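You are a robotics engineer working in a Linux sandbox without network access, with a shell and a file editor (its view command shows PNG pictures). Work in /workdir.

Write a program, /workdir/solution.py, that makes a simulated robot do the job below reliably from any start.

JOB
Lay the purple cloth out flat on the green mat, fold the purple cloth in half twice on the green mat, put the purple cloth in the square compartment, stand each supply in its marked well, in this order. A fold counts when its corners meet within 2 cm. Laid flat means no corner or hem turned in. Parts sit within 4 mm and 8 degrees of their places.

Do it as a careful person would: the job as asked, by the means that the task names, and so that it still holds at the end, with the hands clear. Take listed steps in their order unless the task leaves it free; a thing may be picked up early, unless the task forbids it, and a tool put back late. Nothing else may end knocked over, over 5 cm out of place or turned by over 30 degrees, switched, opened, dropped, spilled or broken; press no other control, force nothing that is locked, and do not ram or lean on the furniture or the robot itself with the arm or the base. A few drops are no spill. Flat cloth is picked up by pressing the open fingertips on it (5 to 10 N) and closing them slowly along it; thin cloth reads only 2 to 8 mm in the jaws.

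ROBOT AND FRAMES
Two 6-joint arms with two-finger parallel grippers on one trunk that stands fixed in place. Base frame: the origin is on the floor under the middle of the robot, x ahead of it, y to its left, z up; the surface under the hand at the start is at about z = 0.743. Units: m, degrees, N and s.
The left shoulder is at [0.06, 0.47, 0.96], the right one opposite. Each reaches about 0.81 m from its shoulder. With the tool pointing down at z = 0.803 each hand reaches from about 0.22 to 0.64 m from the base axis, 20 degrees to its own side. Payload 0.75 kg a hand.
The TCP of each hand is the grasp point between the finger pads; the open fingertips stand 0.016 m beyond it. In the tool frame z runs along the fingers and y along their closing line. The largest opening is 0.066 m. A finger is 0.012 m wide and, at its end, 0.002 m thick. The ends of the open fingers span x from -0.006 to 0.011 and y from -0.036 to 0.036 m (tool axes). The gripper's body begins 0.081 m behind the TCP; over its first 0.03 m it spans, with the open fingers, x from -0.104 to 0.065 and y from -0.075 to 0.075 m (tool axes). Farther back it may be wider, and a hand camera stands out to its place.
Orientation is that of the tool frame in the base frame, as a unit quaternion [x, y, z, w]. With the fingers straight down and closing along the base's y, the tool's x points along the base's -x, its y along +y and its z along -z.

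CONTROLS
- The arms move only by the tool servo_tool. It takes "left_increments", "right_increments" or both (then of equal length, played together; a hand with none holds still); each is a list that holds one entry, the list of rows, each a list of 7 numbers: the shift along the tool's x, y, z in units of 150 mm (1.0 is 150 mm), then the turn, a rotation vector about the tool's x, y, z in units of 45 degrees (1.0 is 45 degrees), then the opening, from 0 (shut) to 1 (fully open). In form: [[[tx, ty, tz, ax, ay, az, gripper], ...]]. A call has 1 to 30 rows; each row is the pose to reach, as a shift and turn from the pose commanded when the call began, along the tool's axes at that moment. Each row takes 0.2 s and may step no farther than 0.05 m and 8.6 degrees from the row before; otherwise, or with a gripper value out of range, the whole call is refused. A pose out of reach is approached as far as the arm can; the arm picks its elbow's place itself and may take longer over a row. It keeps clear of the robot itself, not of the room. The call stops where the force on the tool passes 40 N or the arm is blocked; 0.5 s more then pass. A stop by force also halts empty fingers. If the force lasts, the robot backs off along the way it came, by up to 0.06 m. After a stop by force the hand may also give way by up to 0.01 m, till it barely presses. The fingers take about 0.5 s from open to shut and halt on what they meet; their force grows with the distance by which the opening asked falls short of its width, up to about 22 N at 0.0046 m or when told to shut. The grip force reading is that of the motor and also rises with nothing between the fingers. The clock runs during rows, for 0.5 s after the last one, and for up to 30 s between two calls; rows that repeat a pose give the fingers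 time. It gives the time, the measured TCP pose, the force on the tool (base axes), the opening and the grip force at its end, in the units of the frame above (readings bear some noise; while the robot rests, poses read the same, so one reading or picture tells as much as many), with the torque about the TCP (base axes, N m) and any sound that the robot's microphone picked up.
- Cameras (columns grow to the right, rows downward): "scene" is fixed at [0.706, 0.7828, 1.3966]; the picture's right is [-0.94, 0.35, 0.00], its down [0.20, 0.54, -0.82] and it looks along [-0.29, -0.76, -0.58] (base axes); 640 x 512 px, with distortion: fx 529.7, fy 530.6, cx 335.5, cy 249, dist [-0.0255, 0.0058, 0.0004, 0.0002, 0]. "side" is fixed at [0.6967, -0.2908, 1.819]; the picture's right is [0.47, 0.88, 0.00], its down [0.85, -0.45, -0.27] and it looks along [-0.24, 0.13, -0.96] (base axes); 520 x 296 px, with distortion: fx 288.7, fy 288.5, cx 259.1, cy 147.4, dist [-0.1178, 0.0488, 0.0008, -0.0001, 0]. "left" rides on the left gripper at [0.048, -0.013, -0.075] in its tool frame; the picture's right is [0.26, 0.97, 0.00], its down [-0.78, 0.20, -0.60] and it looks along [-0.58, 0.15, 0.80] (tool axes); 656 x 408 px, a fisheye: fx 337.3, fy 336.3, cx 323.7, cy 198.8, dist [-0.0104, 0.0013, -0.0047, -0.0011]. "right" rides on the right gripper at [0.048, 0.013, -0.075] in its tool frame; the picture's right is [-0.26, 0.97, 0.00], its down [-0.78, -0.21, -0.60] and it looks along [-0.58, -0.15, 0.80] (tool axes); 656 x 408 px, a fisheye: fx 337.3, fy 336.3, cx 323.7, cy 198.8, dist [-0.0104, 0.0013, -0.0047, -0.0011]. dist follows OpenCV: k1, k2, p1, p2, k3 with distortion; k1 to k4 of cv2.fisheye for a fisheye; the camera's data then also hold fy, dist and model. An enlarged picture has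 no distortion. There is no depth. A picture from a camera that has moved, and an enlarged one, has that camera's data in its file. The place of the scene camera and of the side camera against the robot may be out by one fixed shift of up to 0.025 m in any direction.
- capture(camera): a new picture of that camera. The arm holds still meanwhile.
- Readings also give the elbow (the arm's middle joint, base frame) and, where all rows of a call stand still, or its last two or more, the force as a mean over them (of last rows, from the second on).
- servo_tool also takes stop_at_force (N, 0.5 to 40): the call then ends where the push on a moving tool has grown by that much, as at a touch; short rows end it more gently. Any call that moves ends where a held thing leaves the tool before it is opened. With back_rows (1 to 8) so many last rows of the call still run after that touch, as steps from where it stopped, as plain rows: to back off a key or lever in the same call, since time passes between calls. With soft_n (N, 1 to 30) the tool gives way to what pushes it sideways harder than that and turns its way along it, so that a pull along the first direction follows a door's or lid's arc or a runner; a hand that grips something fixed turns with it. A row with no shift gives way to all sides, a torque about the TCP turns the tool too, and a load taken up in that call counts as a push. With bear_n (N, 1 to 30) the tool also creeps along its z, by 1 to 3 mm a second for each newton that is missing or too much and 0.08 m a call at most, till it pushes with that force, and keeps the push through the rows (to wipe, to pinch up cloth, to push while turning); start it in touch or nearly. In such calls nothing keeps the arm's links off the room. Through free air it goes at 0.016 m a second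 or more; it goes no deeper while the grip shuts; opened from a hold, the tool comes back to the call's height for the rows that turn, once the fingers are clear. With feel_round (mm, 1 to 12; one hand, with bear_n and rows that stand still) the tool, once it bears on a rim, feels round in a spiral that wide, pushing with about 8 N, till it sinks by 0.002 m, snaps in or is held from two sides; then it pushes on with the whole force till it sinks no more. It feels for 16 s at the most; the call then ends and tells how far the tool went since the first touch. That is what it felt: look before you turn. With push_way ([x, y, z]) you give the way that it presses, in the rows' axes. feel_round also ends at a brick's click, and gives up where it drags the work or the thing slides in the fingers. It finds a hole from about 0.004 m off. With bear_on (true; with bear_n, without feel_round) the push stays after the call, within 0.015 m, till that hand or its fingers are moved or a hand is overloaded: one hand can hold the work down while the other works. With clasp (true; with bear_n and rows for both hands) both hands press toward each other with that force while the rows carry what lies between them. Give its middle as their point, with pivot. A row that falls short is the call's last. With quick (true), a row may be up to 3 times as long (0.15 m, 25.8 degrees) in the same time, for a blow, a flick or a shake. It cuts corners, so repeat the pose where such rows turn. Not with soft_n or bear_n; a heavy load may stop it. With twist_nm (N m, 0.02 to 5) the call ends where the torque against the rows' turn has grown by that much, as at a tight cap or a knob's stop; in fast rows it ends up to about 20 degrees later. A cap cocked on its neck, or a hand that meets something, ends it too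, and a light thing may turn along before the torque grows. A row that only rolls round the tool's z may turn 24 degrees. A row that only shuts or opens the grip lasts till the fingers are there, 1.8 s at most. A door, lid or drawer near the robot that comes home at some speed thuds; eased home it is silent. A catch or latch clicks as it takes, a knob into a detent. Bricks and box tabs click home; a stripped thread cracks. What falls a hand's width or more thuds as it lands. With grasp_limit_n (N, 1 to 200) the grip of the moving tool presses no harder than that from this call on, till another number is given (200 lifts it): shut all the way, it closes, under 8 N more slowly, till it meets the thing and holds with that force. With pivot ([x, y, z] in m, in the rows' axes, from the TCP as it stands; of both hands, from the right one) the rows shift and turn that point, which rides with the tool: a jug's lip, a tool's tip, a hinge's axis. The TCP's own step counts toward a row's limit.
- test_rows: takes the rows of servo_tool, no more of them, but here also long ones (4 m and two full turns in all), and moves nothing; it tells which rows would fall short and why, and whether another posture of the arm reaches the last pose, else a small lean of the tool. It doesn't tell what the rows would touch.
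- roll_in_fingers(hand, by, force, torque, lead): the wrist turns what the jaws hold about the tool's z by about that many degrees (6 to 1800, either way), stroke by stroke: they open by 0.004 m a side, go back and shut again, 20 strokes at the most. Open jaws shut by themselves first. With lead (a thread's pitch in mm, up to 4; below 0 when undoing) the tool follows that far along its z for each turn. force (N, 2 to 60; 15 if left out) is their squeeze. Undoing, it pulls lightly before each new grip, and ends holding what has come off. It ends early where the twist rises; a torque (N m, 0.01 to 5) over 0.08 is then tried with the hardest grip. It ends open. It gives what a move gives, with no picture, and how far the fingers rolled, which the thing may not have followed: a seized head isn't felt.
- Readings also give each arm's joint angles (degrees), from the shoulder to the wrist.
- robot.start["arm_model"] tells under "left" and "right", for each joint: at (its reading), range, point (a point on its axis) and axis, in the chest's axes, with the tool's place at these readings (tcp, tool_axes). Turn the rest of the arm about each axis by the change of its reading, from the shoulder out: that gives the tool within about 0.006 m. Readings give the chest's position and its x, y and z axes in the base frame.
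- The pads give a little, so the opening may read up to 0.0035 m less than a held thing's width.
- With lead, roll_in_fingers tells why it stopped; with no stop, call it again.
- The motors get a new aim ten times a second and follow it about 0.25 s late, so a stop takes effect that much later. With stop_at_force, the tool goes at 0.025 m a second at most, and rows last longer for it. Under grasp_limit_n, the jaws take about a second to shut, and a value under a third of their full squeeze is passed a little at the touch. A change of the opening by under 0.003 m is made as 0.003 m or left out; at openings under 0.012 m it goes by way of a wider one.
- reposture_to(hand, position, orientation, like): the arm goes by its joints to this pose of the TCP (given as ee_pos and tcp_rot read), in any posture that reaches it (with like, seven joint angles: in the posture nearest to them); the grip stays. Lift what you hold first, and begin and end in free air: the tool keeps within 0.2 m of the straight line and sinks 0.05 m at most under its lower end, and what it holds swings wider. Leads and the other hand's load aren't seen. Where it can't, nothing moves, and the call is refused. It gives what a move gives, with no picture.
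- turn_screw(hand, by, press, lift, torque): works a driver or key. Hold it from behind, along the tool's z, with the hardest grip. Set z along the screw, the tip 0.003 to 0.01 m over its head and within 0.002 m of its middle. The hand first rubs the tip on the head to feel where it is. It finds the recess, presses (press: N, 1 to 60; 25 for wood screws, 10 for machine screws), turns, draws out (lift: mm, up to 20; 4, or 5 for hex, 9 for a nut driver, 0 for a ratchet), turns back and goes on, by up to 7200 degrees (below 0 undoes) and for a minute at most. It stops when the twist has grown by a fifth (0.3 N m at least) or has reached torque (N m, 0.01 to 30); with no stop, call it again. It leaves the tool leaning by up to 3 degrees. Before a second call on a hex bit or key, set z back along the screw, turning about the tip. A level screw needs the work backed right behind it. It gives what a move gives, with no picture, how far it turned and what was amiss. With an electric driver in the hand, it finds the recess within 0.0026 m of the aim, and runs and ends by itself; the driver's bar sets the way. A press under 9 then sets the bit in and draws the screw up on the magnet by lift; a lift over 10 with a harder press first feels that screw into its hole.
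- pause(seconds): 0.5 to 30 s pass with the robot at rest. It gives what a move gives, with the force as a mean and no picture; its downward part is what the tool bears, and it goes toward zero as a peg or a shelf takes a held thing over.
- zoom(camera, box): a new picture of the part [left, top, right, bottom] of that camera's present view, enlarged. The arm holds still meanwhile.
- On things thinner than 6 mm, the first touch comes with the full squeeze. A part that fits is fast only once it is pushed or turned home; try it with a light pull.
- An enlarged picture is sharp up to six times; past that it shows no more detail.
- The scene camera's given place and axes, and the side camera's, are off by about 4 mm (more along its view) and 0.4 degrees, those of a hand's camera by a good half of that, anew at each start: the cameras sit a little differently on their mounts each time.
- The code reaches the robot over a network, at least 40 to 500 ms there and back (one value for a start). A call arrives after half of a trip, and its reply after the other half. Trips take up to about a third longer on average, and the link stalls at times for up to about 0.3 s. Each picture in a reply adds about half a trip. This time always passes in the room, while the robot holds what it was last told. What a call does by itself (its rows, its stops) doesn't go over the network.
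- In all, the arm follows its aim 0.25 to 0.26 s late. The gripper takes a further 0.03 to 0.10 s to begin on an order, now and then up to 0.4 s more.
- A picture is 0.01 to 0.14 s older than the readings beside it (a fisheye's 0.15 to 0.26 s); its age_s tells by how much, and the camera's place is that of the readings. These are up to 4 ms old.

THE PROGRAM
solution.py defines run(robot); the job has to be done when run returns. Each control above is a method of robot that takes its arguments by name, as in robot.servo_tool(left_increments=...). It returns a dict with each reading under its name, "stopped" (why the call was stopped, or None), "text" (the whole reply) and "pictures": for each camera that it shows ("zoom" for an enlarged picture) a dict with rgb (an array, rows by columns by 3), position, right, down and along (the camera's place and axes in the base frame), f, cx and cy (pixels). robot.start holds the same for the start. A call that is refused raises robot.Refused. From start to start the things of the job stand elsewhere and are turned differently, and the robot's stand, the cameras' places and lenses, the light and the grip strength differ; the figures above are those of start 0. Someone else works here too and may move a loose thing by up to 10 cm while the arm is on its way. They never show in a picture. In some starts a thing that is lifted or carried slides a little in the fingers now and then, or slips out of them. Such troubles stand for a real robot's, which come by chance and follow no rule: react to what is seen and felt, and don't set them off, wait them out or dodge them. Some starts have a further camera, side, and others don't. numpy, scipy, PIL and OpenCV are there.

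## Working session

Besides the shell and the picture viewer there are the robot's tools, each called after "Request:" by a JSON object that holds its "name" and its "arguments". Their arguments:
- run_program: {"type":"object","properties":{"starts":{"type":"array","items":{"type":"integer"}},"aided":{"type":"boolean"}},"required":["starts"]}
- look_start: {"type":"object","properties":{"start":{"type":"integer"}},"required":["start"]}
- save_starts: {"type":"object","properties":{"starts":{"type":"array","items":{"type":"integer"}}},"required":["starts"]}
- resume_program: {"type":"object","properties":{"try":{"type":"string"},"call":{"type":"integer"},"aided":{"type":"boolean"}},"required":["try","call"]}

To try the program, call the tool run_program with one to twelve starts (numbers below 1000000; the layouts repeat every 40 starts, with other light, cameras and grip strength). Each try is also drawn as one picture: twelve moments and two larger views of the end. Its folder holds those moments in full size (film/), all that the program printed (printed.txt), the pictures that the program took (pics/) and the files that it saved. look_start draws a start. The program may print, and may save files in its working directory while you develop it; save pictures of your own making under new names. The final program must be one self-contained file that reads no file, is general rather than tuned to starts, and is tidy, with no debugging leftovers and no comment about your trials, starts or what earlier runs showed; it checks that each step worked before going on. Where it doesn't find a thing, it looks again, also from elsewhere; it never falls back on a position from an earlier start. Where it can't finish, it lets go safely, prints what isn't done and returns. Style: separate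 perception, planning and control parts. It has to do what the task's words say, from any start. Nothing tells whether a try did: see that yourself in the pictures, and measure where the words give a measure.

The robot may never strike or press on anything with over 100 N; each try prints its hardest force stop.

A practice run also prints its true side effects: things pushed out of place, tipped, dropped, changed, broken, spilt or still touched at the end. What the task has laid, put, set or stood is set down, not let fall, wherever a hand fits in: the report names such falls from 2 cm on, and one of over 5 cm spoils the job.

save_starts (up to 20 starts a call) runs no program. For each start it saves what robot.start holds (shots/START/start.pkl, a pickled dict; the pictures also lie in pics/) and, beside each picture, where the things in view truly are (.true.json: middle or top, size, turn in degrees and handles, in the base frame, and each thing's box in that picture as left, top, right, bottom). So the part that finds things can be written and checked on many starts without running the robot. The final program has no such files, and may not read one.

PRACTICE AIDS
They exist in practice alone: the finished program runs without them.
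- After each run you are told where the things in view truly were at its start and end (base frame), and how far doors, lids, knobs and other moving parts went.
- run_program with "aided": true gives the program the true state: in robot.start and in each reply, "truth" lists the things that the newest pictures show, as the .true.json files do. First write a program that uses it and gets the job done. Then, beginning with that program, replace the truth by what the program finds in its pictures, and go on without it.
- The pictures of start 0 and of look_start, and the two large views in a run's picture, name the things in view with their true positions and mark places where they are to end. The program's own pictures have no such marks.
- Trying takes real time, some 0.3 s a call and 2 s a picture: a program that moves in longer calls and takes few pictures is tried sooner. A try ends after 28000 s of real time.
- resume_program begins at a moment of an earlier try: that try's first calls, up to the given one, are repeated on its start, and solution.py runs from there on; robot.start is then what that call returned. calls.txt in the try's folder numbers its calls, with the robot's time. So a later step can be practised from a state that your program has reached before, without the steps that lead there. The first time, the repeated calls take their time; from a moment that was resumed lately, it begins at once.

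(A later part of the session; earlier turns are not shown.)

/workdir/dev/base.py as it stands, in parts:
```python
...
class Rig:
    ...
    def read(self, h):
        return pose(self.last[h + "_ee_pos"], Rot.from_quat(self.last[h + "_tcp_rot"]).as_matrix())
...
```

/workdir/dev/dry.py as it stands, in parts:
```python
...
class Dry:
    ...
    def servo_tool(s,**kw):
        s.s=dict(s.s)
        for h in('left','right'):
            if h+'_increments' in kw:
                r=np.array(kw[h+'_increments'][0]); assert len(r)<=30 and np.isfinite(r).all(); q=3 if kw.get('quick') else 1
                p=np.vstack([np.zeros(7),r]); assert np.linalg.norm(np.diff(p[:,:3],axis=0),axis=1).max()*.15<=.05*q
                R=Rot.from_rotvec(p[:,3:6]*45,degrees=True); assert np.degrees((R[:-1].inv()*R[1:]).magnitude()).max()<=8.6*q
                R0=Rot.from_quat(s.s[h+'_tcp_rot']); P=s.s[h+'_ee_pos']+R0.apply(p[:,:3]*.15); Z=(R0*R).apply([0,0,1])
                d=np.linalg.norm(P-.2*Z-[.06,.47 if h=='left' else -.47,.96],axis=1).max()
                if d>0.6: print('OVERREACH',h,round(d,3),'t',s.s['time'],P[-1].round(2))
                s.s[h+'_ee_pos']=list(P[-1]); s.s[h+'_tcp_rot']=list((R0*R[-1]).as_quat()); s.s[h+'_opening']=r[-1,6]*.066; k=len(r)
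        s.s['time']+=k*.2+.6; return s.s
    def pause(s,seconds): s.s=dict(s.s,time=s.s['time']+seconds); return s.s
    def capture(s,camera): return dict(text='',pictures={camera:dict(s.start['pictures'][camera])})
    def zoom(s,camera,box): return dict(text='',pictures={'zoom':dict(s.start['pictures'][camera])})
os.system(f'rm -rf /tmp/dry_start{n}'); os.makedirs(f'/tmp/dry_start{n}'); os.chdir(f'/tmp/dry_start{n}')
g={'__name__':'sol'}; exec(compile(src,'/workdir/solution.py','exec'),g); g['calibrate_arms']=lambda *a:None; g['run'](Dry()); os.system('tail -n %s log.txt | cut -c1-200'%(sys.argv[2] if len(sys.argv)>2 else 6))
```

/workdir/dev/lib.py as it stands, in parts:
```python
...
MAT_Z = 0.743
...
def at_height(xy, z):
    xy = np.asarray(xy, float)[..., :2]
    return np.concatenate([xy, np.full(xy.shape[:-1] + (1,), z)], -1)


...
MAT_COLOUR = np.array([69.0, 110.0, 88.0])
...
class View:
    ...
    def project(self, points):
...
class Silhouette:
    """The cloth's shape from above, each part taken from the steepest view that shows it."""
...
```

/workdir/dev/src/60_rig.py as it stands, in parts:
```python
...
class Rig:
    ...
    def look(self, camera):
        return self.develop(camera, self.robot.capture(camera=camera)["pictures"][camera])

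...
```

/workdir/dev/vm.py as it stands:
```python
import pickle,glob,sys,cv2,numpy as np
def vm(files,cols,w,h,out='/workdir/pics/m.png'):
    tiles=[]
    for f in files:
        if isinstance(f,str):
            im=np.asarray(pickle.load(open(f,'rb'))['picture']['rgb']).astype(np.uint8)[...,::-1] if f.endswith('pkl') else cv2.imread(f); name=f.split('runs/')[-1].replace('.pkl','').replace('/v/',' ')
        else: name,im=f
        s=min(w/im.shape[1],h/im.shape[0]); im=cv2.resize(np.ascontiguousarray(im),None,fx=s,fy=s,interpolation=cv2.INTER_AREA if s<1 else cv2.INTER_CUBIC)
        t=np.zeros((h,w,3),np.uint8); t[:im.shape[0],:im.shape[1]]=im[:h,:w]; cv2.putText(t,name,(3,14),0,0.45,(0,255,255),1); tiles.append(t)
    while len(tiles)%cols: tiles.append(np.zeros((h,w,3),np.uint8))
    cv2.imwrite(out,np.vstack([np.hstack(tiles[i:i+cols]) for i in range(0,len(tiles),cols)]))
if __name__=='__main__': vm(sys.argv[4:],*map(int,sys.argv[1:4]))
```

View /workdir/pics/m.png

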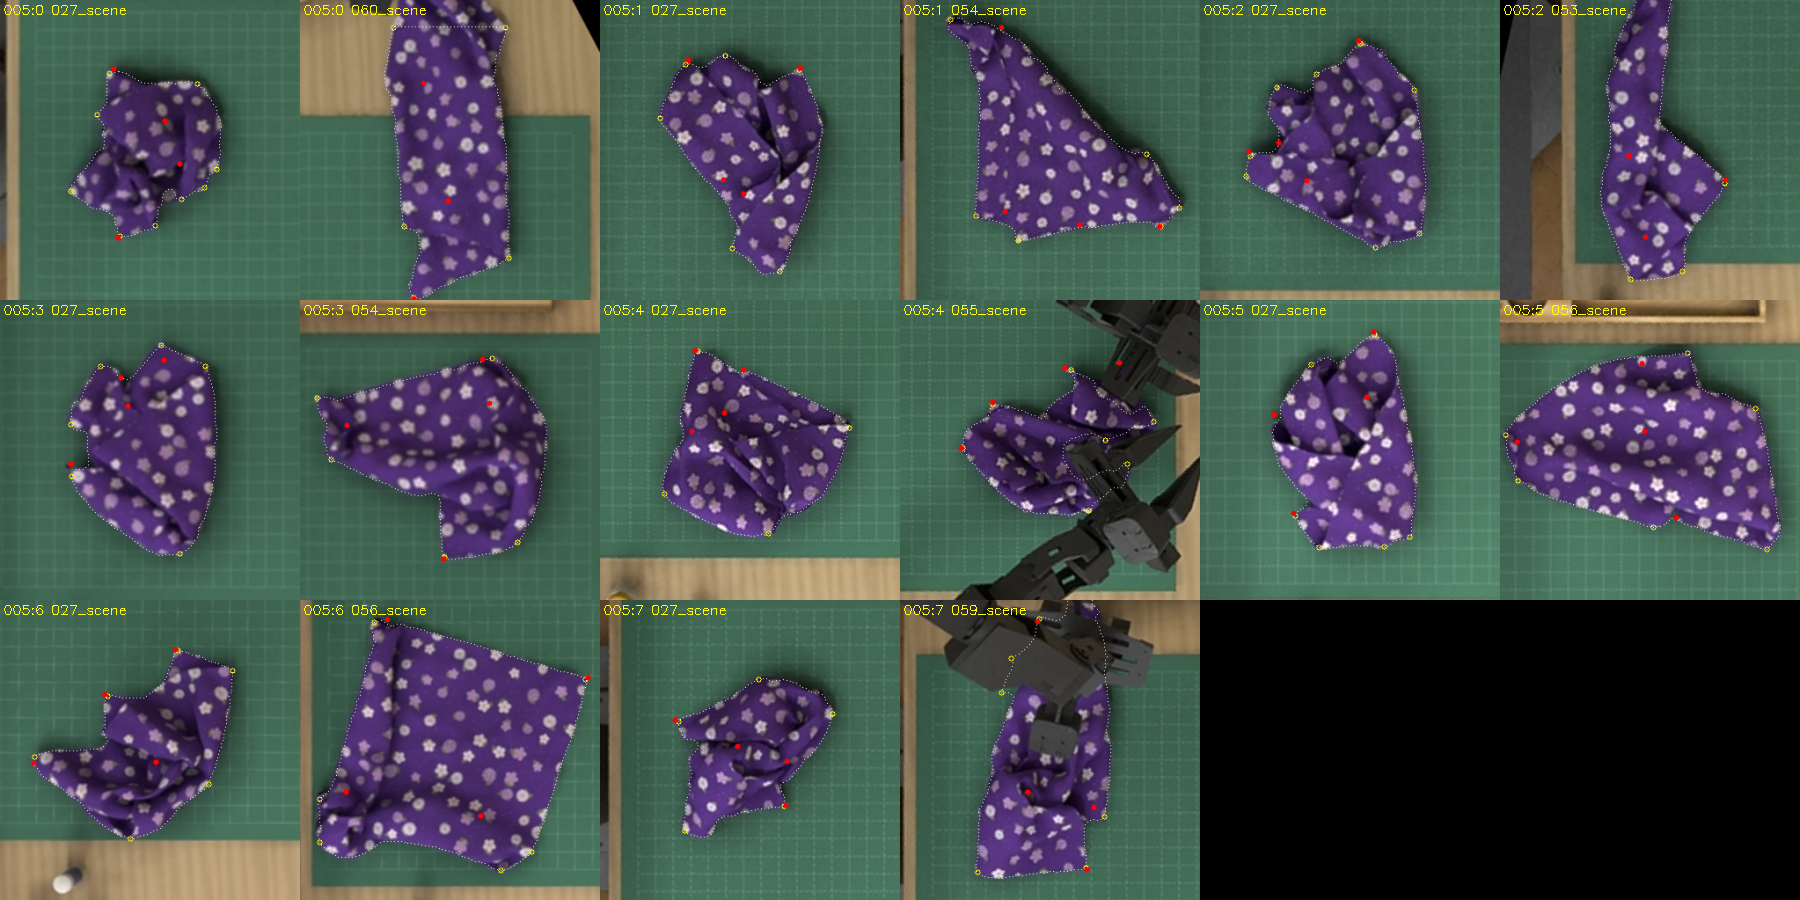

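```bash
cd /workdir/dev; python3 - <<'E'
s=open('dry.py').read()
s=s.replace("    def pause(","    def reposture_to(s,hand,position,orientation,like): s.s=dict(s.s); s.s[hand+'_ee_pos']=position; s.s[hand+'_tcp_rot']=orientation; return s.s\n    def pause(")
s=s.replace("=r[-1,6]*.066;","=max(r[-1,6]*.066,.002);")
s=s.replace("g['run'](Dry());","exec(FAKE,g); g['run'](Dry());")
s=s.replace("os.system(f'rm","""FAKE='''
SHAPES=[[(-.1,-.1),(.05,-.05),(.1,.1),(-.03,.06)],[(-.12,.13),(-.1,0),(.14,-.17),(.02,.1)],[(.1,.18),(-.14,.02),(.1,-.2)],[(-.15,-.15),(.15,-.15),(.15,.1),(.1,.15),(-.15,.15)],[(-.15,-.15),(.15,-.15),(.15,.15),(-.15,.15)]]
def survey(rig,mat):
    v=rig.look("side"); p=np.array(SHAPES.pop(0) if len(SHAPES)>1 else SHAPES[0]); v.rgb=np.zeros_like(v.rgb)+MAT_COLOUR.astype(np.float32)
    cv2.fillPoly(v.rgb,[v.project(at_height(p+mat[:2],MAT_Z)).round().astype(np.int32)],(75,40,110)); return Silhouette([v],mat)
'''
os.system(f'rm""")
open('dry.py','w').write(s)
E
wc -l src/*; time python3 dry.py 1 40;  python3 dry.py 7 40 | grep -v -E "hover|press|sheet" | head -20
```

```text
  133 src/10_geometry.py
  250 src/20_view.py
   97 src/30_cloth_view.py
  143 src/40_arm.py
   89 src/50_cloth_plan.py
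  194 src/60_rig.py
   77 src/70_calibrate.py
  144 src/75_cloth_moves.py
 1127 total
[#6 4s r0] reposture {'l': [4.0, -0.2, -2.1], 'r': [0.0, 0.0, 0.0]}
[#10 8s r0] heap 0.002
[#16 23s r0] 0 after trail: area 0.23 sides [123. 263. 123. 263.] faults [ 2. 78. 13. 68.] [68. 57. 60. 48.] open 0.22 corners(mm, mat) [[4, 390, -2], [54, 312, -2], [47, 245, -2], [208, 373, 0]]
[#17 28s r1] hover {'r': [0.0, -0.0, 0.0]} [0.4]
[#18 29s r1] press {'r': [-5.4, -6.0, -11.1]} [0.4]
[#19 30s r1] pinched {'r': [-5.4, -6.0, -11.1]} [(0.4, 0.002, np.float64(134.0), np.float64(0.0))]
[#24 44s r1] 1 after trail: area 0.36 sides [373. 154. 373. 154.] faults [ 31. 127.   3.  66.] [107. 113.  35.  57.] open 0.22 corners(mm, mat) [[4, 390, -2], [54, 312, -2], [47, 245, -2], [208, 373, 
[#25 48s r1] hover {'l': [0.0, -0.0, 0.0], 'r': [-0.0, 0.0, 0.0]} [0.1, 0.4]
[#26 49s r1] press {'l': [-3.5, 5.8, -12.5], 'r': [-5.4, -2.9, -11.7]} [0.1, 0.4]
[#27 50s r1] pinched {'l': [-3.5, 5.8, -12.5], 'r': [-5.4, -2.9, -11.7]} [(0.1, 0.002, np.float64(-117.0), np.float64(0.0)), (0.4, 0.002, np.float64(39.0), np.float64(0.0))]
[#28 53s r1] sheet open 0.22 corners(mm, mat) [[4, 390, -2], [54, 312, -2], [47, 245, -2], [208, 373, 0]]
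[#30 57s r1] laid {'l': [-4.3, 4.2, -8.6], 'r': [-4.7, -4.0, -7.9]} -1.0 0.28042396938529823 [[0.0, 0.1, 0.1], [-0.6, -0.5, 0.4]]
[#33 63s r1] 2 after skew: area 0.52 sides [319. 287. 319. 287.] faults [  2.  74. 173.   2.] [ 67. 148. 155.   2.] open 0.22 corners(mm, mat) [[4, 390, -2], [54, 312, -2], [47, 245, -2], [208, 373, 0
[#34 67s r1] hover {'l': [-0.0, -0.0, 0.0], 'r': [-0.0, 0.0, 0.0]} [0.1, 0.4]
[#35 68s r1] press {'l': [-2.6, 1.8, -5.6], 'r': [-4.0, -6.5, -12.4]} [0.1, 0.4]
[#36 69s r1] pinched {'l': [-2.6, 1.8, -5.6], 'r': [-4.0, -6.5, -12.4]} [(0.1, 0.002, np.float64(-24.0), np.float64(3.0)), (0.4, 0.002, np.float64(82.0), np.float64(0.0))]
[#37 72s r1] sheet open 0.22 corners(mm, mat) [[4, 390, -2], [54, 312, -2], [47, 245, -2], [208, 373, 0]]
[#39 75s r1] laid {'l': [-4.3, 4.2, -9.0], 'r': [-4.5, -4.2, -8.3]} -1.0 0.24043794635506532 [[0.0, 0.1, 0.1], [-0.6, -0.5, 0.4]]
[#42 81s r1] 3 after hem: area 1.01 sides [302. 301. 300. 302.] faults [ 2.  1.  1. 34.] [ 3.  3. 13. 11.] open 0.22 corners(mm, mat) [[4, 390, -2], [54, 312, -2], [47, 245, -2], [208, 373, 0]]
[#43 86s r2] hover {'l': [0.0, -0.0, 0.0], 'r': [0.0, 0.0, 0.0]} [0.1, 0.4]
[#44 87s r2] press {'l': [-4.1, 6.8, -11.8], 'r': [-5.3, -6.1, -8.9]} [0.1, 0.4]
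[#45 88s r2] pinched {'l': [-4.1, 6.8, -11.8], 'r': [-5.3, -6.1, -8.9]} [(0.1, 0.002, np.float64(-135.0), np.float64(0.0)), (0.4, 0.002, np.float64(136.0), np.float64(0.0))]
[#46 91s r2] sheet open 0.22 corners(mm, mat) [[4, 390, -2], [54, 312, -2], [47, 245, -2], [208, 373, 0]]
[#48 95s r2] laid {'l': [-4.2, 4.2, -8.9], 'r': [-4.5, -4.2, -8.2]} -1.0 0.24952838341972333 [[0.0, 0.1, 0.1], [-0.6, -0.5, 0.4]]
[#51 100s r2] 4 after hem: area 1.02 sides [300. 301. 304. 302.] faults [1. 1. 1. 2.] [2. 2. 2. 3.] open 0.22 corners(mm, mat) [[4, 390, -2], [54, 312, -2], [47, 245, -2], [208, 373, 0]]
[#51 100s r2] CHECKPOINT flat
[#51 100s r2] END
[#6 4s r0] reposture {'l': [-0.9, -0.9, -2.2], 'r': [0.0, 0.0, 0.0]}
[#10 7s r0] heap 0.002
[#16 23s r1] 0 after trail: area 0.23 sides [122. 261. 122. 261.] faults [ 1. 77. 15. 67.] [68. 57. 58. 46.] open 0.24 corners(mm, mat) [[34, 468, 9], [22, 311, -2], [30, 248, -2], [155, 427, -2]]
[#19 30s r1] pinched {'r': [-4.8, -6.2, -11.9]} [(0.0, 0.002, np.float64(134.0), np.float64(0.0))]
[#24 43s r1] 1 after trail: area 0.36 sides [381. 152. 381. 152.] faults [ 34. 128.   2.  68.] [107. 114.  37.  59.] open 0.24 corners(mm, mat) [[34, 468, 9], [22, 311, -2], [30, 248, -2], [155, 427, 
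[#27 50s r1] pinched {'l': [-4.3, 6.4, -12.3], 'r': [-3.6, -2.3, -8.4]} [(-0.1, 0.002, np.float64(-120.0), np.float64(0.0)), (0.0, 0.002, np.float64(39.0), np.float64(0.0))]
[#30 57s r1] laid {'l': [-4.4, 4.2, -8.5], 'r': [-4.7, -4.0, -7.9]} -1.0 0.2945061386901017 [[0.0, -0.7, -0.1], [-0.3, -0.3, 0.0]]
[#33 63s r1] 2 after skew: area 0.52 sides [378. 242. 378. 242.] faults [131. 159.   2.   2.] [130. 142.   3. 117.] open 0.24 corners(mm, mat) [[34, 468, 9], [22, 311, -2], [30, 248, -2], [155, 427, -
[#36 69s r1] pinched {'l': [-4.9, 3.5, -11.6], 'r': [-3.3, -6.2, -12.7]} [(-0.1, 0.002, np.float64(-24.0), np.float64(0.0)), (0.0, 0.002, np.float64(83.0), np.float64(0.0))]
[#39 75s r1] laid {'l': [-4.3, 4.2, -8.9], 'r': [-4.5, -4.2, -8.3]} -1.0 0.2402416867101146 [[0.0, -0.7, -0.1], [-0.3, -0.3, 0.0]]
[#42 81s r1] 3 after hem: area 1.00 sides [300. 301. 300. 301.] faults [ 1.  2. 34.  2.] [ 3. 12. 13.  3.] open 0.24 corners(mm, mat) [[34, 468, 9], [22, 311, -2], [30, 248, -2], [155, 427, -2]]
[#45 87s r2] pinched {'l': [-3.0, 4.0, -8.1], 'r': [-2.6, -1.9, -5.6]} [(-0.1, 0.002, np.float64(-45.0), np.float64(23.0)), (0.0, 0.002, np.float64(45.0), np.float64(3.0))]
[#48 95s r2] laid {'l': [-4.3, 4.2, -8.8], 'r': [-4.6, -4.1, -8.2]} -1.0 0.25130345537940785 [[0.0, -0.7, -0.1], [-0.3, -0.3, 0.0]]
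[#51 101s r2] 4 after hem: area 1.01 sides [301. 299. 301. 299.] faults [2. 2. 2. 1.] [3. 3. 2. 3.] open 0.24 corners(mm, mat) [[34, 468, 9], [22, 311, -2], [30, 248, -2], [155, 427, -2]]
[#51 101s r2] CHECKPOINT flat
[#51 101s r2] END
real	0m2.239s
user	0m2.281s
sys	0m0.145s
```

Request:
{"name": "run_program", "arguments": {"starts": [0,1,2,3,4,5,6,7], "aided": true}}

```text
start 0: the program ran to its end; ended at 235 s after 105 calls; force stops 0; side effects: none; picture: runs/006_start0/film.png
truly, at the start (base frame, m): purple cloth middle [0.605, 0.352, 0.762], its own corners [[0.504, 0.399, 0.741], [0.586, 0.323, 0.741], [0.605, 0.249, 0.741], [0.646, 0.43, 0.741]], 18% lying open; green mat top [0.525, -0.04, 0.743], turned -90.0 degrees; square compartment top [0.552, -0.395, 0.745], turned -90.0 degrees; small foam ball middle [0.478, 0.426, 0.762], turned 7.0 degrees; small glue pot middle [0.48, 0.291, 0.761], turned -96.0 degrees; blue pin tube middle [0.483, 0.227, 0.764], turned -100.0 degrees; red ribbon roll middle [0.353, 0.324, 0.755], turned 89.0 degrees; gold thread bobbin middle [0.35, 0.438, 0.76], turned -61.0 degrees; wooden kit case middle [0.51, -0.395, 0.752], turned -90.0 degrees
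truly, at the end (base frame, m): purple cloth middle [0.506, -0.046, 0.746], its own corners [[0.587, -0.2, 0.744], [0.346, -0.194, 0.744], [0.348, 0.109, 0.75], [0.673, 0.114, 0.744]], 90% lying open; green mat top [0.525, -0.04, 0.743], turned -90.0 degrees; square compartment top [0.552, -0.395, 0.745], turned -90.0 degrees; small foam ball middle [0.478, 0.426, 0.762], turned 7.0 degrees; small glue pot middle [0.48, 0.291, 0.761], turned -96.0 degrees; blue pin tube middle [0.483, 0.227, 0.764], turned -100.0 degrees; red ribbon roll middle [0.353, 0.324, 0.755], turned 89.0 degrees; gold thread bobbin middle [0.35, 0.438, 0.76], turned -61.0 degrees; wooden kit case middle [0.51, -0.395, 0.752], turned -90.0 degrees

start 1: the program ran to its end; ended at 213 s after 100 calls; force stops 0; side effects: none; picture: runs/006_start1/film.png
truly, at the start (base frame, m): purple cloth middle [0.511, 0.307, 0.759], its own corners [[0.429, 0.35, 0.741], [0.479, 0.272, 0.741], [0.472, 0.205, 0.741], [0.633, 0.333, 0.743]], 22% lying open; green mat top [0.425, -0.04, 0.743], turned -90.0 degrees; square compartment top [0.452, -0.395, 0.745], turned -90.0 degrees; small foam ball middle [0.295, 0.341, 0.762], turned 97.0 degrees; small glue pot middle [0.466, 0.413, 0.761], turned -123.0 degrees; blue pin tube middle [0.356, 0.336, 0.764], turned 62.0 degrees; red ribbon roll middle [0.268, 0.268, 0.755], turned 174.0 degrees; gold thread bobbin middle [0.28, 0.205, 0.76], turned 173.0 degrees
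truly, at the end (base frame, m): purple cloth middle [0.429, 0.007, 0.745], its own corners [[0.277, -0.152, 0.745], [0.27, 0.158, 0.744], [0.593, 0.18, 0.744], [0.571, -0.14, 0.744]], 95% lying open; green mat top [0.425, -0.04, 0.743], turned -90.0 degrees; square compartment top [0.452, -0.395, 0.745], turned -90.0 degrees; small foam ball middle [0.295, 0.341, 0.762], turned 97.0 degrees; small glue pot middle [0.466, 0.413, 0.761], turned -123.0 degrees; blue pin tube middle [0.356, 0.336, 0.764], turned 62.0 degrees; red ribbon roll middle [0.268, 0.268, 0.755], turned 174.0 degrees; gold thread bobbin middle [0.28, 0.205, 0.76], turned 173.0 degrees; wooden kit case middle [0.41, -0.395, 0.752], turned -90.0 degrees

start 2: the program ran to its end; ended at 189 s after 98 calls; force stops 0; side effects: none; picture: runs/006_start2/film.png
truly, at the start (base frame, m): purple cloth middle [0.493, 0.319, 0.762], its own corners [[0.431, 0.41, 0.741], [0.456, 0.295, 0.741], [0.454, 0.218, 0.741], [0.588, 0.375, 0.741]], 21% lying open; green mat top [0.425, -0.04, 0.743], turned -90.0 degrees; square compartment top [0.452, -0.395, 0.745], turned -90.0 degrees; small foam ball middle [0.318, 0.416, 0.762], turned -176.0 degrees; small glue pot middle [0.283, 0.287, 0.761], turned -179.0 degrees; blue pin tube middle [0.38, 0.317, 0.764], turned 25.0 degrees; red ribbon roll middle [0.393, 0.388, 0.755], turned -64.0 degrees; gold thread bobbin middle [0.263, 0.233, 0.76], turned 78.0 degrees
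truly, at the end (base frame, m): purple cloth middle [0.444, -0.038, 0.752], its own corners [[0.607, -0.189, 0.744], [0.447, 0.007, 0.744], [0.282, 0.128, 0.744], [0.485, -0.047, 0.744]], 43% lying open; green mat top [0.425, -0.04, 0.743], turned -90.0 degrees; square compartment top [0.452, -0.395, 0.745], turned -90.0 degrees; small foam ball middle [0.318, 0.416, 0.762], turned -176.0 degrees; small glue pot middle [0.283, 0.287, 0.761], turned -179.0 degrees; blue pin tube middle [0.38, 0.317, 0.764], turned 25.0 degrees; red ribbon roll middle [0.393, 0.388, 0.755], turned -64.0 degrees; gold thread bobbin middle [0.263, 0.233, 0.76], turned 78.0 degrees; wooden kit case middle [0.41, -0.395, 0.752], turned -90.0 degrees

start 3: the program ran to its end; ended at 206 s after 103 calls; force stops 0; side effects: none; picture: runs/006_start3/film.png
truly, at the start (base frame, m): purple cloth middle [0.518, 0.305, 0.76], its own corners [[0.438, 0.366, 0.741], [0.491, 0.267, 0.741], [0.502, 0.184, 0.741], [0.623, 0.32, 0.742]], 21% lying open; green mat top [0.425, -0.04, 0.743], turned -90.0 degrees; square compartment top [0.452, -0.395, 0.745], turned -90.0 degrees; small foam ball middle [0.309, 0.388, 0.762], turned 131.0 degrees; small glue pot middle [0.326, 0.229, 0.761], turned -176.0 degrees; blue pin tube middle [0.395, 0.439, 0.764], turned -85.0 degrees; red ribbon roll middle [0.321, 0.311, 0.755], turned -90.0 degrees; gold thread bobbin middle [0.375, 0.328, 0.76], turned -111.0 degrees; wooden kit case middle [0.41, -0.395, 0.752], turned -90.0 degrees
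truly, at the end (base frame, m): purple cloth middle [0.407, -0.023, 0.746], its own corners [[0.565, 0.136, 0.744], [0.285, 0.107, 0.744], [0.248, -0.194, 0.745], [0.565, -0.16, 0.755]], 92% lying open; green mat top [0.425, -0.04, 0.743], turned -90.0 degrees; square compartment top [0.452, -0.395, 0.745], turned -90.0 degrees; small foam ball middle [0.309, 0.388, 0.762], turned 131.0 degrees; small glue pot middle [0.326, 0.229, 0.761], turned -176.0 degrees; blue pin tube middle [0.395, 0.439, 0.764], turned -85.0 degrees; red ribbon roll middle [0.321, 0.311, 0.755], turned -90.0 degrees; gold thread bobbin middle [0.375, 0.328, 0.76], turned -111.0 degrees; wooden kit case middle [0.41, -0.395, 0.752], turned -90.0 degrees

start 4: the program ran to its end; ended at 228 s after 105 calls; force stops 0; side effects: none; picture: runs/006_start4/film.png
truly, at the start (base frame, m): purple cloth middle [0.533, 0.323, 0.762], its own corners [[0.449, 0.377, 0.741], [0.502, 0.286, 0.741], [0.503, 0.214, 0.741], [0.653, 0.369, 0.743]], 21% lying open; green mat top [0.475, -0.04, 0.743], turned -90.0 degrees; square compartment top [0.502, -0.395, 0.745], turned -90.0 degrees; small foam ball middle [0.43, 0.313, 0.762], turned -84.0 degrees; small glue pot middle [0.328, 0.225, 0.761], turned -143.0 degrees; blue pin tube middle [0.412, 0.246, 0.764], turned 143.0 degrees; red ribbon roll middle [0.308, 0.42, 0.755], turned -12.0 degrees; gold thread bobbin middle [0.37, 0.315, 0.76], turned 8.0 degrees
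truly, at the end (base frame, m): purple cloth middle [0.48, -0.098, 0.757], its own corners [[0.372, -0.007, 0.746], [0.474, -0.18, 0.75], [0.568, -0.131, 0.744], [0.5, 0.023, 0.747]], 36% lying open; green mat top [0.475, -0.04, 0.743], turned -90.0 degrees; square compartment top [0.502, -0.395, 0.745], turned -90.0 degrees; small foam ball middle [0.408, 0.295, 0.76], turned -48.0 degrees; small glue pot middle [0.328, 0.225, 0.761], turned -143.0 degrees; blue pin tube middle [0.412, 0.246, 0.764], turned 143.0 degrees; red ribbon roll middle [0.308, 0.42, 0.755], turned -12.0 degrees; gold thread bobbin middle [0.37, 0.315, 0.76], turned 8.0 degrees; wooden kit case middle [0.46, -0.395, 0.752], turned -90.0 degrees

start 5: the program ran to its end; ended at 208 s after 93 calls; force stops 0; side effects: none; picture: runs/006_start5/film.png
truly, at the start (base frame, m): purple cloth middle [0.469, 0.286, 0.763], its own corners [[0.389, 0.356, 0.741], [0.44, 0.255, 0.741], [0.431, 0.181, 0.741], [0.537, 0.352, 0.741]], 20% lying open; green mat top [0.375, -0.04, 0.743], turned -90.0 degrees; square compartment top [0.402, -0.395, 0.745], turned -90.0 degrees; small foam ball middle [0.405, 0.425, 0.762], turned 96.0 degrees; small glue pot middle [0.32, 0.236, 0.761], turned -145.0 degrees; blue pin tube middle [0.337, 0.332, 0.764], turned 37.0 degrees; red ribbon roll middle [0.239, 0.245, 0.755], turned -146.0 degrees; gold thread bobbin middle [0.234, 0.366, 0.76], turned 34.0 degrees
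truly, at the end (base frame, m): purple cloth middle [0.328, -0.009, 0.748], its own corners [[0.51, -0.006, 0.749], [0.265, 0.2, 0.75], [0.435, 0.006, 0.745], [0.261, -0.208, 0.746]], 59% lying open; green mat top [0.375, -0.04, 0.743], turned -90.0 degrees; square compartment top [0.402, -0.395, 0.745], turned -90.0 degrees; small foam ball middle [0.405, 0.425, 0.762], turned 96.0 degrees; small glue pot middle [0.32, 0.236, 0.761], turned -145.0 degrees; blue pin tube middle [0.337, 0.332, 0.764], turned 37.0 degrees; red ribbon roll middle [0.239, 0.245, 0.755], turned -146.0 degrees; gold thread bobbin middle [0.234, 0.366, 0.76], turned 34.0 degrees; wooden kit case middle [0.36, -0.395, 0.752], turned -90.0 degrees

start 6: the program ran to its end; ended at 199 s after 101 calls; force stops 0; side effects: none; picture: runs/006_start6/film.png
truly, at the start (base frame, m): purple cloth middle [0.525, 0.302, 0.763], its own corners [[0.456, 0.383, 0.741], [0.485, 0.268, 0.741], [0.479, 0.192, 0.741], [0.649, 0.363, 0.742]], 26% lying open; green mat top [0.425, -0.04, 0.743], turned -90.0 degrees; square compartment top [0.452, -0.395, 0.745], turned -90.0 degrees; small foam ball middle [0.334, 0.355, 0.762], turned 18.0 degrees; small glue pot middle [0.307, 0.288, 0.761], turned 159.0 degrees; blue pin tube middle [0.347, 0.22, 0.764], turned -168.0 degrees; red ribbon roll middle [0.42, 0.46, 0.755], turned 156.0 degrees; gold thread bobbin middle [0.366, 0.291, 0.76], turned -18.0 degrees; wooden kit case middle [0.41, -0.395, 0.752], turned -90.0 degrees
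truly, at the end (base frame, m): purple cloth middle [0.543, 0.057, 0.751], its own corners [[0.401, -0.019, 0.744], [0.419, -0.042, 0.757], [0.535, 0.207, 0.741], [0.569, 0.118, 0.744]], 41% lying open; green mat top [0.425, -0.04, 0.743], turned -90.0 degrees; square compartment top [0.452, -0.395, 0.745], turned -90.0 degrees; small foam ball middle [0.334, 0.355, 0.762], turned 18.0 degrees; small glue pot middle [0.307, 0.288, 0.761], turned 159.0 degrees; blue pin tube middle [0.347, 0.22, 0.764], turned -168.0 degrees; red ribbon roll middle [0.42, 0.46, 0.755], turned 156.0 degrees; gold thread bobbin middle [0.366, 0.29, 0.76], turned -19.0 degrees; wooden kit case middle [0.41, -0.395, 0.752], turned -90.0 degrees

start 7: the program ran to its end; ended at 203 s after 105 calls; force stops 0; side effects: none; picture: runs/006_start7/film.png
truly, at the start (base frame, m): purple cloth middle [0.509, 0.316, 0.761], its own corners [[0.459, 0.428, 0.752], [0.447, 0.271, 0.741], [0.455, 0.208, 0.741], [0.58, 0.387, 0.741]], 24% lying open; green mat top [0.425, -0.04, 0.743], turned -90.0 degrees; square compartment top [0.452, -0.395, 0.745], turned -90.0 degrees; small foam ball middle [0.267, 0.352, 0.762], turned 103.0 degrees; small glue pot middle [0.358, 0.309, 0.761], turned -131.0 degrees; blue pin tube middle [0.463, 0.388, 0.764], turned 133.0 degrees; red ribbon roll middle [0.384, 0.431, 0.755], turned -39.0 degrees; gold thread bobbin middle [0.351, 0.228, 0.76], turned -143.0 degrees
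truly, at the end (base frame, m): purple cloth middle [0.434, -0.043, 0.746], its own corners [[0.299, 0.071, 0.744], [0.573, 0.114, 0.744], [0.587, -0.211, 0.744], [0.268, -0.197, 0.744]], 91% lying open; green mat top [0.425, -0.04, 0.743], turned -90.0 degrees; square compartment top [0.452, -0.395, 0.745], turned -90.0 degrees; small foam ball middle [0.267, 0.352, 0.762], turned 103.0 degrees; small glue pot middle [0.358, 0.309, 0.761], turned -131.0 degrees; blue pin tube middle [0.463, 0.388, 0.764], turned 133.0 degrees; red ribbon roll middle [0.384, 0.431, 0.755], turned -39.0 degrees; gold thread bobbin middle [0.351, 0.228, 0.76], turned -143.0 degrees; wooden kit case middle [0.41, -0.395, 0.752], turned -90.0 degrees
```

```bash
cd /workdir; cat > dev/seq.py <<'E'
import sys,glob,cv2; sys.path.insert(0,'/workdir/dev')
from vm import vm
import numpy as np
run,cols,size=sys.argv[1],int(sys.argv[2]),int(sys.argv[3]); pat=sys.argv[4]; out=[]
import re
for n in sys.argv[5:]:
    fs=[f for f in sorted(glob.glob(f'/workdir/runs/{run}_start{n}/d_*.png')+glob.glob(f'/workdir/runs/{run}_start{n}_*/d_*.png')) if re.search(pat,f.split('/')[-1])]
    out+=[(n+' '+f.split('/d_')[-1][:-4],cv2.imread(f)) for f in fs]
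    while len(out)%cols: out.append(('',np.zeros((9,9,3),np.uint8)))
vm(out,cols,size,size)
E
python3 dev/seq.py 006 7 250 'trail|skew|hem|flat' 0 1 2 3 4 5 6 7; grep -h -E "REPLY|reposture|END" runs/006_*/log.txt | cut -c1-200; sed -n 4,30p runs/006_start1/log.txt | sed 's/np.float64//g' | cut -c1-170
```

```text
[#21 25s r60] reposture {'l': [-0.9, 1.1, 4.6], 'r': [-1.0, -3.8, -4.0]}
[#58 117s r380] REPLY servo_tool ['stopped in row 3 (left hand): the held thing left the tool; the commanded pose is now the measured one']
[#105 235s r700] END
[#21 23s r58] reposture {'l': [-1.1, -4.3, 3.1], 'r': [-2.9, -3.6, -2.5]}
[#100 213s r599] END
[#21 22s r57] reposture {'l': [-0.9, -2.0, -0.1], 'r': [0.2, -3.6, -2.8]}
[#94 181s r480] REPLY servo_tool ['stopped in row 4 (left hand): the held thing left the tool; the commanded pose is now the measured one']
[#98 188s r489] END
[#21 23s r46] reposture {'l': [-0.4, -1.9, 1.6], 'r': [-1.9, -2.5, -2.5]}
[#36 61s r162] REPLY servo_tool ['stopped in row 4 (left hand): the held thing left the tool; the commanded pose is now the measured one']
[#79 154s r407] REPLY servo_tool ['stopped in row 4 (left hand): the held thing left the tool; the commanded pose is now the measured one']
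[#103 205s r528] END
[#21 27s r60] reposture {'l': [-2.7, 0.2, -0.5], 'r': [-2.6, -3.1, -2.7]}
[#80 168s r493] REPLY servo_tool ['stopped in row 4 (right hand): the held thing left the tool; the commanded pose is now the measured one']
[#105 228s r656] END
[#21 27s r62] reposture {'l': [-0.6, -4.1, 2.8], 'r': [-1.8, -3.4, -2.8]}
[#93 208s r577] END
[#21 22s r45] reposture {'l': [-0.6, -3.7, 1.6], 'r': [-0.8, -3.6, -2.1]}
[#76 153s r422] REPLY servo_tool ['stopped in row 4 (right hand): the held thing left the tool; the commanded pose is now the measured one']
[#97 193s r535] REPLY servo_tool ['stopped in row 4 (right hand): the held thing left the tool; the commanded pose is now the measured one']
[#101 199s r544] END
[#21 22s r57] reposture {'l': [-1.2, -1.8, 3.2], 'r': [-2.6, -2.6, -6.1]}
[#105 203s r582] END
[#25 31s r86] heap 0.0002
[#32 48s r108] 0 after trail: area 0.07 sides [ 76. 144.  76. 144.] faults [ 1. 35. 41.  1.] [32. 38. 34. 47.] open 0.22 corners(mm, mat) [[4, 388, -2], [54, 312, -2], [4
[#34 54s r120] hover {'l': [0.7, -0.7, 1.0]} [-0.3]
[#35 54s r127] press {'l': [-0.6, 0.2, 0.2]} [8.6]
[#36 60s r148] pinched {'l': [-0.8, 0.3, 0.1]} [(12.81, 0.0054, (-110.0), (0.0))]
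[#42 74s r199] 1 after trail: area 0.35 sides [165. 223. 138. 207.] faults [18.  9. 21.  9.] [10.  8. 11. 12.] open 0.29 corners(mm, mat) [[26, 168, 1], [111, 143, 23], [
[#43 79s r205] hover {'l': [2.0, 0.6, -0.5]} [1.3]
[#44 80s r208] press {'l': [1.4, 0.1, 2.9]} [13.2]
[#45 85s r224] pinched {'l': [5.3, 1.3, 3.0]} [(10.41, 0.0032, (-48.0), (0.0))]
[#51 97s r265] 2 after trail: area 0.37 sides [158. 316. 158. 316.] faults [43. 57. 68. 37.] [43. 57. 53. 26.] open 0.3 corners(mm, mat) [[116, 39, 1], [-20, -22, 2], [-6
[#54 105s r282] hover {'r': [-1.9, -0.4, -5.7]} [-1.8]
[#55 106s r285] press {'r': [-0.3, 1.2, 2.6]} [11.9]
[#56 108s r294] pinched {'r': [-0.8, 2.5, 3.2]} [(9.05, 0.0023, (135.0), (0.0))]
[#62 122s r343] 3 after trail: area 0.59 sides [292. 103. 378. 240.] faults [16. 17. 14. 48.] [12. 11. 22. 28.] open 0.48 corners(mm, mat) [[85, 2, 1], [112, -129, 13], [
[#64 129s r351] hover {'l': [0.3, -0.4, -0.3], 'r': [-0.1, 1.5, 0.2]} [0.6, -0.4]
[#65 130s r355] press {'l': [0.7, 0.4, 1.9], 'r': [0.3, 1.4, 1.2]} [16.0, 7.3]
[#66 135s r372] pinched {'l': [0.4, -0.5, 1.8], 'r': [0.9, -0.1, 2.3]} [(13.53, 0.0043, (-124.0), (0.0)), (8.72, 0.0016, (42.0), (1.0))]
[#67 139s r385] sheet open 0.25 corners(mm, mat) [[235, 16, 80], [168, -71, 306], [180, 140, 131], [151, 194, 241]]
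[#69 142s r402] laid {'l': [1.4, 1.0, 1.3], 'r': [2.2, 0.9, 2.3]} -1.0 0.27276547826923087 [[2.0, -1.0, 2.8], [2.4, 1.8, 2.4]]
[#73 149s r418] 4 after skew: area 0.61 sides [291. 281. 291. 281.] faults [149.  47.   4.  34.] [136.  30.  23. 120.] open 0.49 corners(mm, mat) [[123, 21, 2], [-138, -6
[#74 153s r425] hover {'l': [0.8, -0.4, 1.7], 'r': [0.4, -2.1, 1.6]} [0.3, 1.1]
[#75 154s r429] press {'l': [0.4, -0.4, 2.0], 'r': [1.6, 2.0, 3.1]} [15.9, 10.0]
[#76 156s r436] pinched {'l': [1.8, 0.7, 2.0], 'r': [0.4, 2.7, 3.6]} [(14.2, 0.0025, (1.0), (0.0)), (9.2, 0.0, (81.0), (22.0))]
[#80 166s r465] 5 after trail: area 0.62 sides [300. 277. 300. 277.] faults [148.  44.  11.  32.] [139.  27.  20. 120.] open 0.49 corners(mm, mat) [[115, 21, 6], [-131, -
[#81 171s r472] hover {'l': [0.3, 0.3, 1.5], 'r': [0.9, 1.7, 1.7]} [0.2, -0.7]
[#82 172s r475] press {'l': [0.2, -0.1, 0.4], 'r': [1.3, 1.0, 2.8]} [17.1, 9.0]
[#83 178s r496] pinched {'l': [1.2, 2.8, 0.7], 'r': [0.7, 0.9, 2.8]} [(16.23, 0.0043, (14.0), (0.0)), (6.94, 0.0016, (79.0), (19.0))]
```

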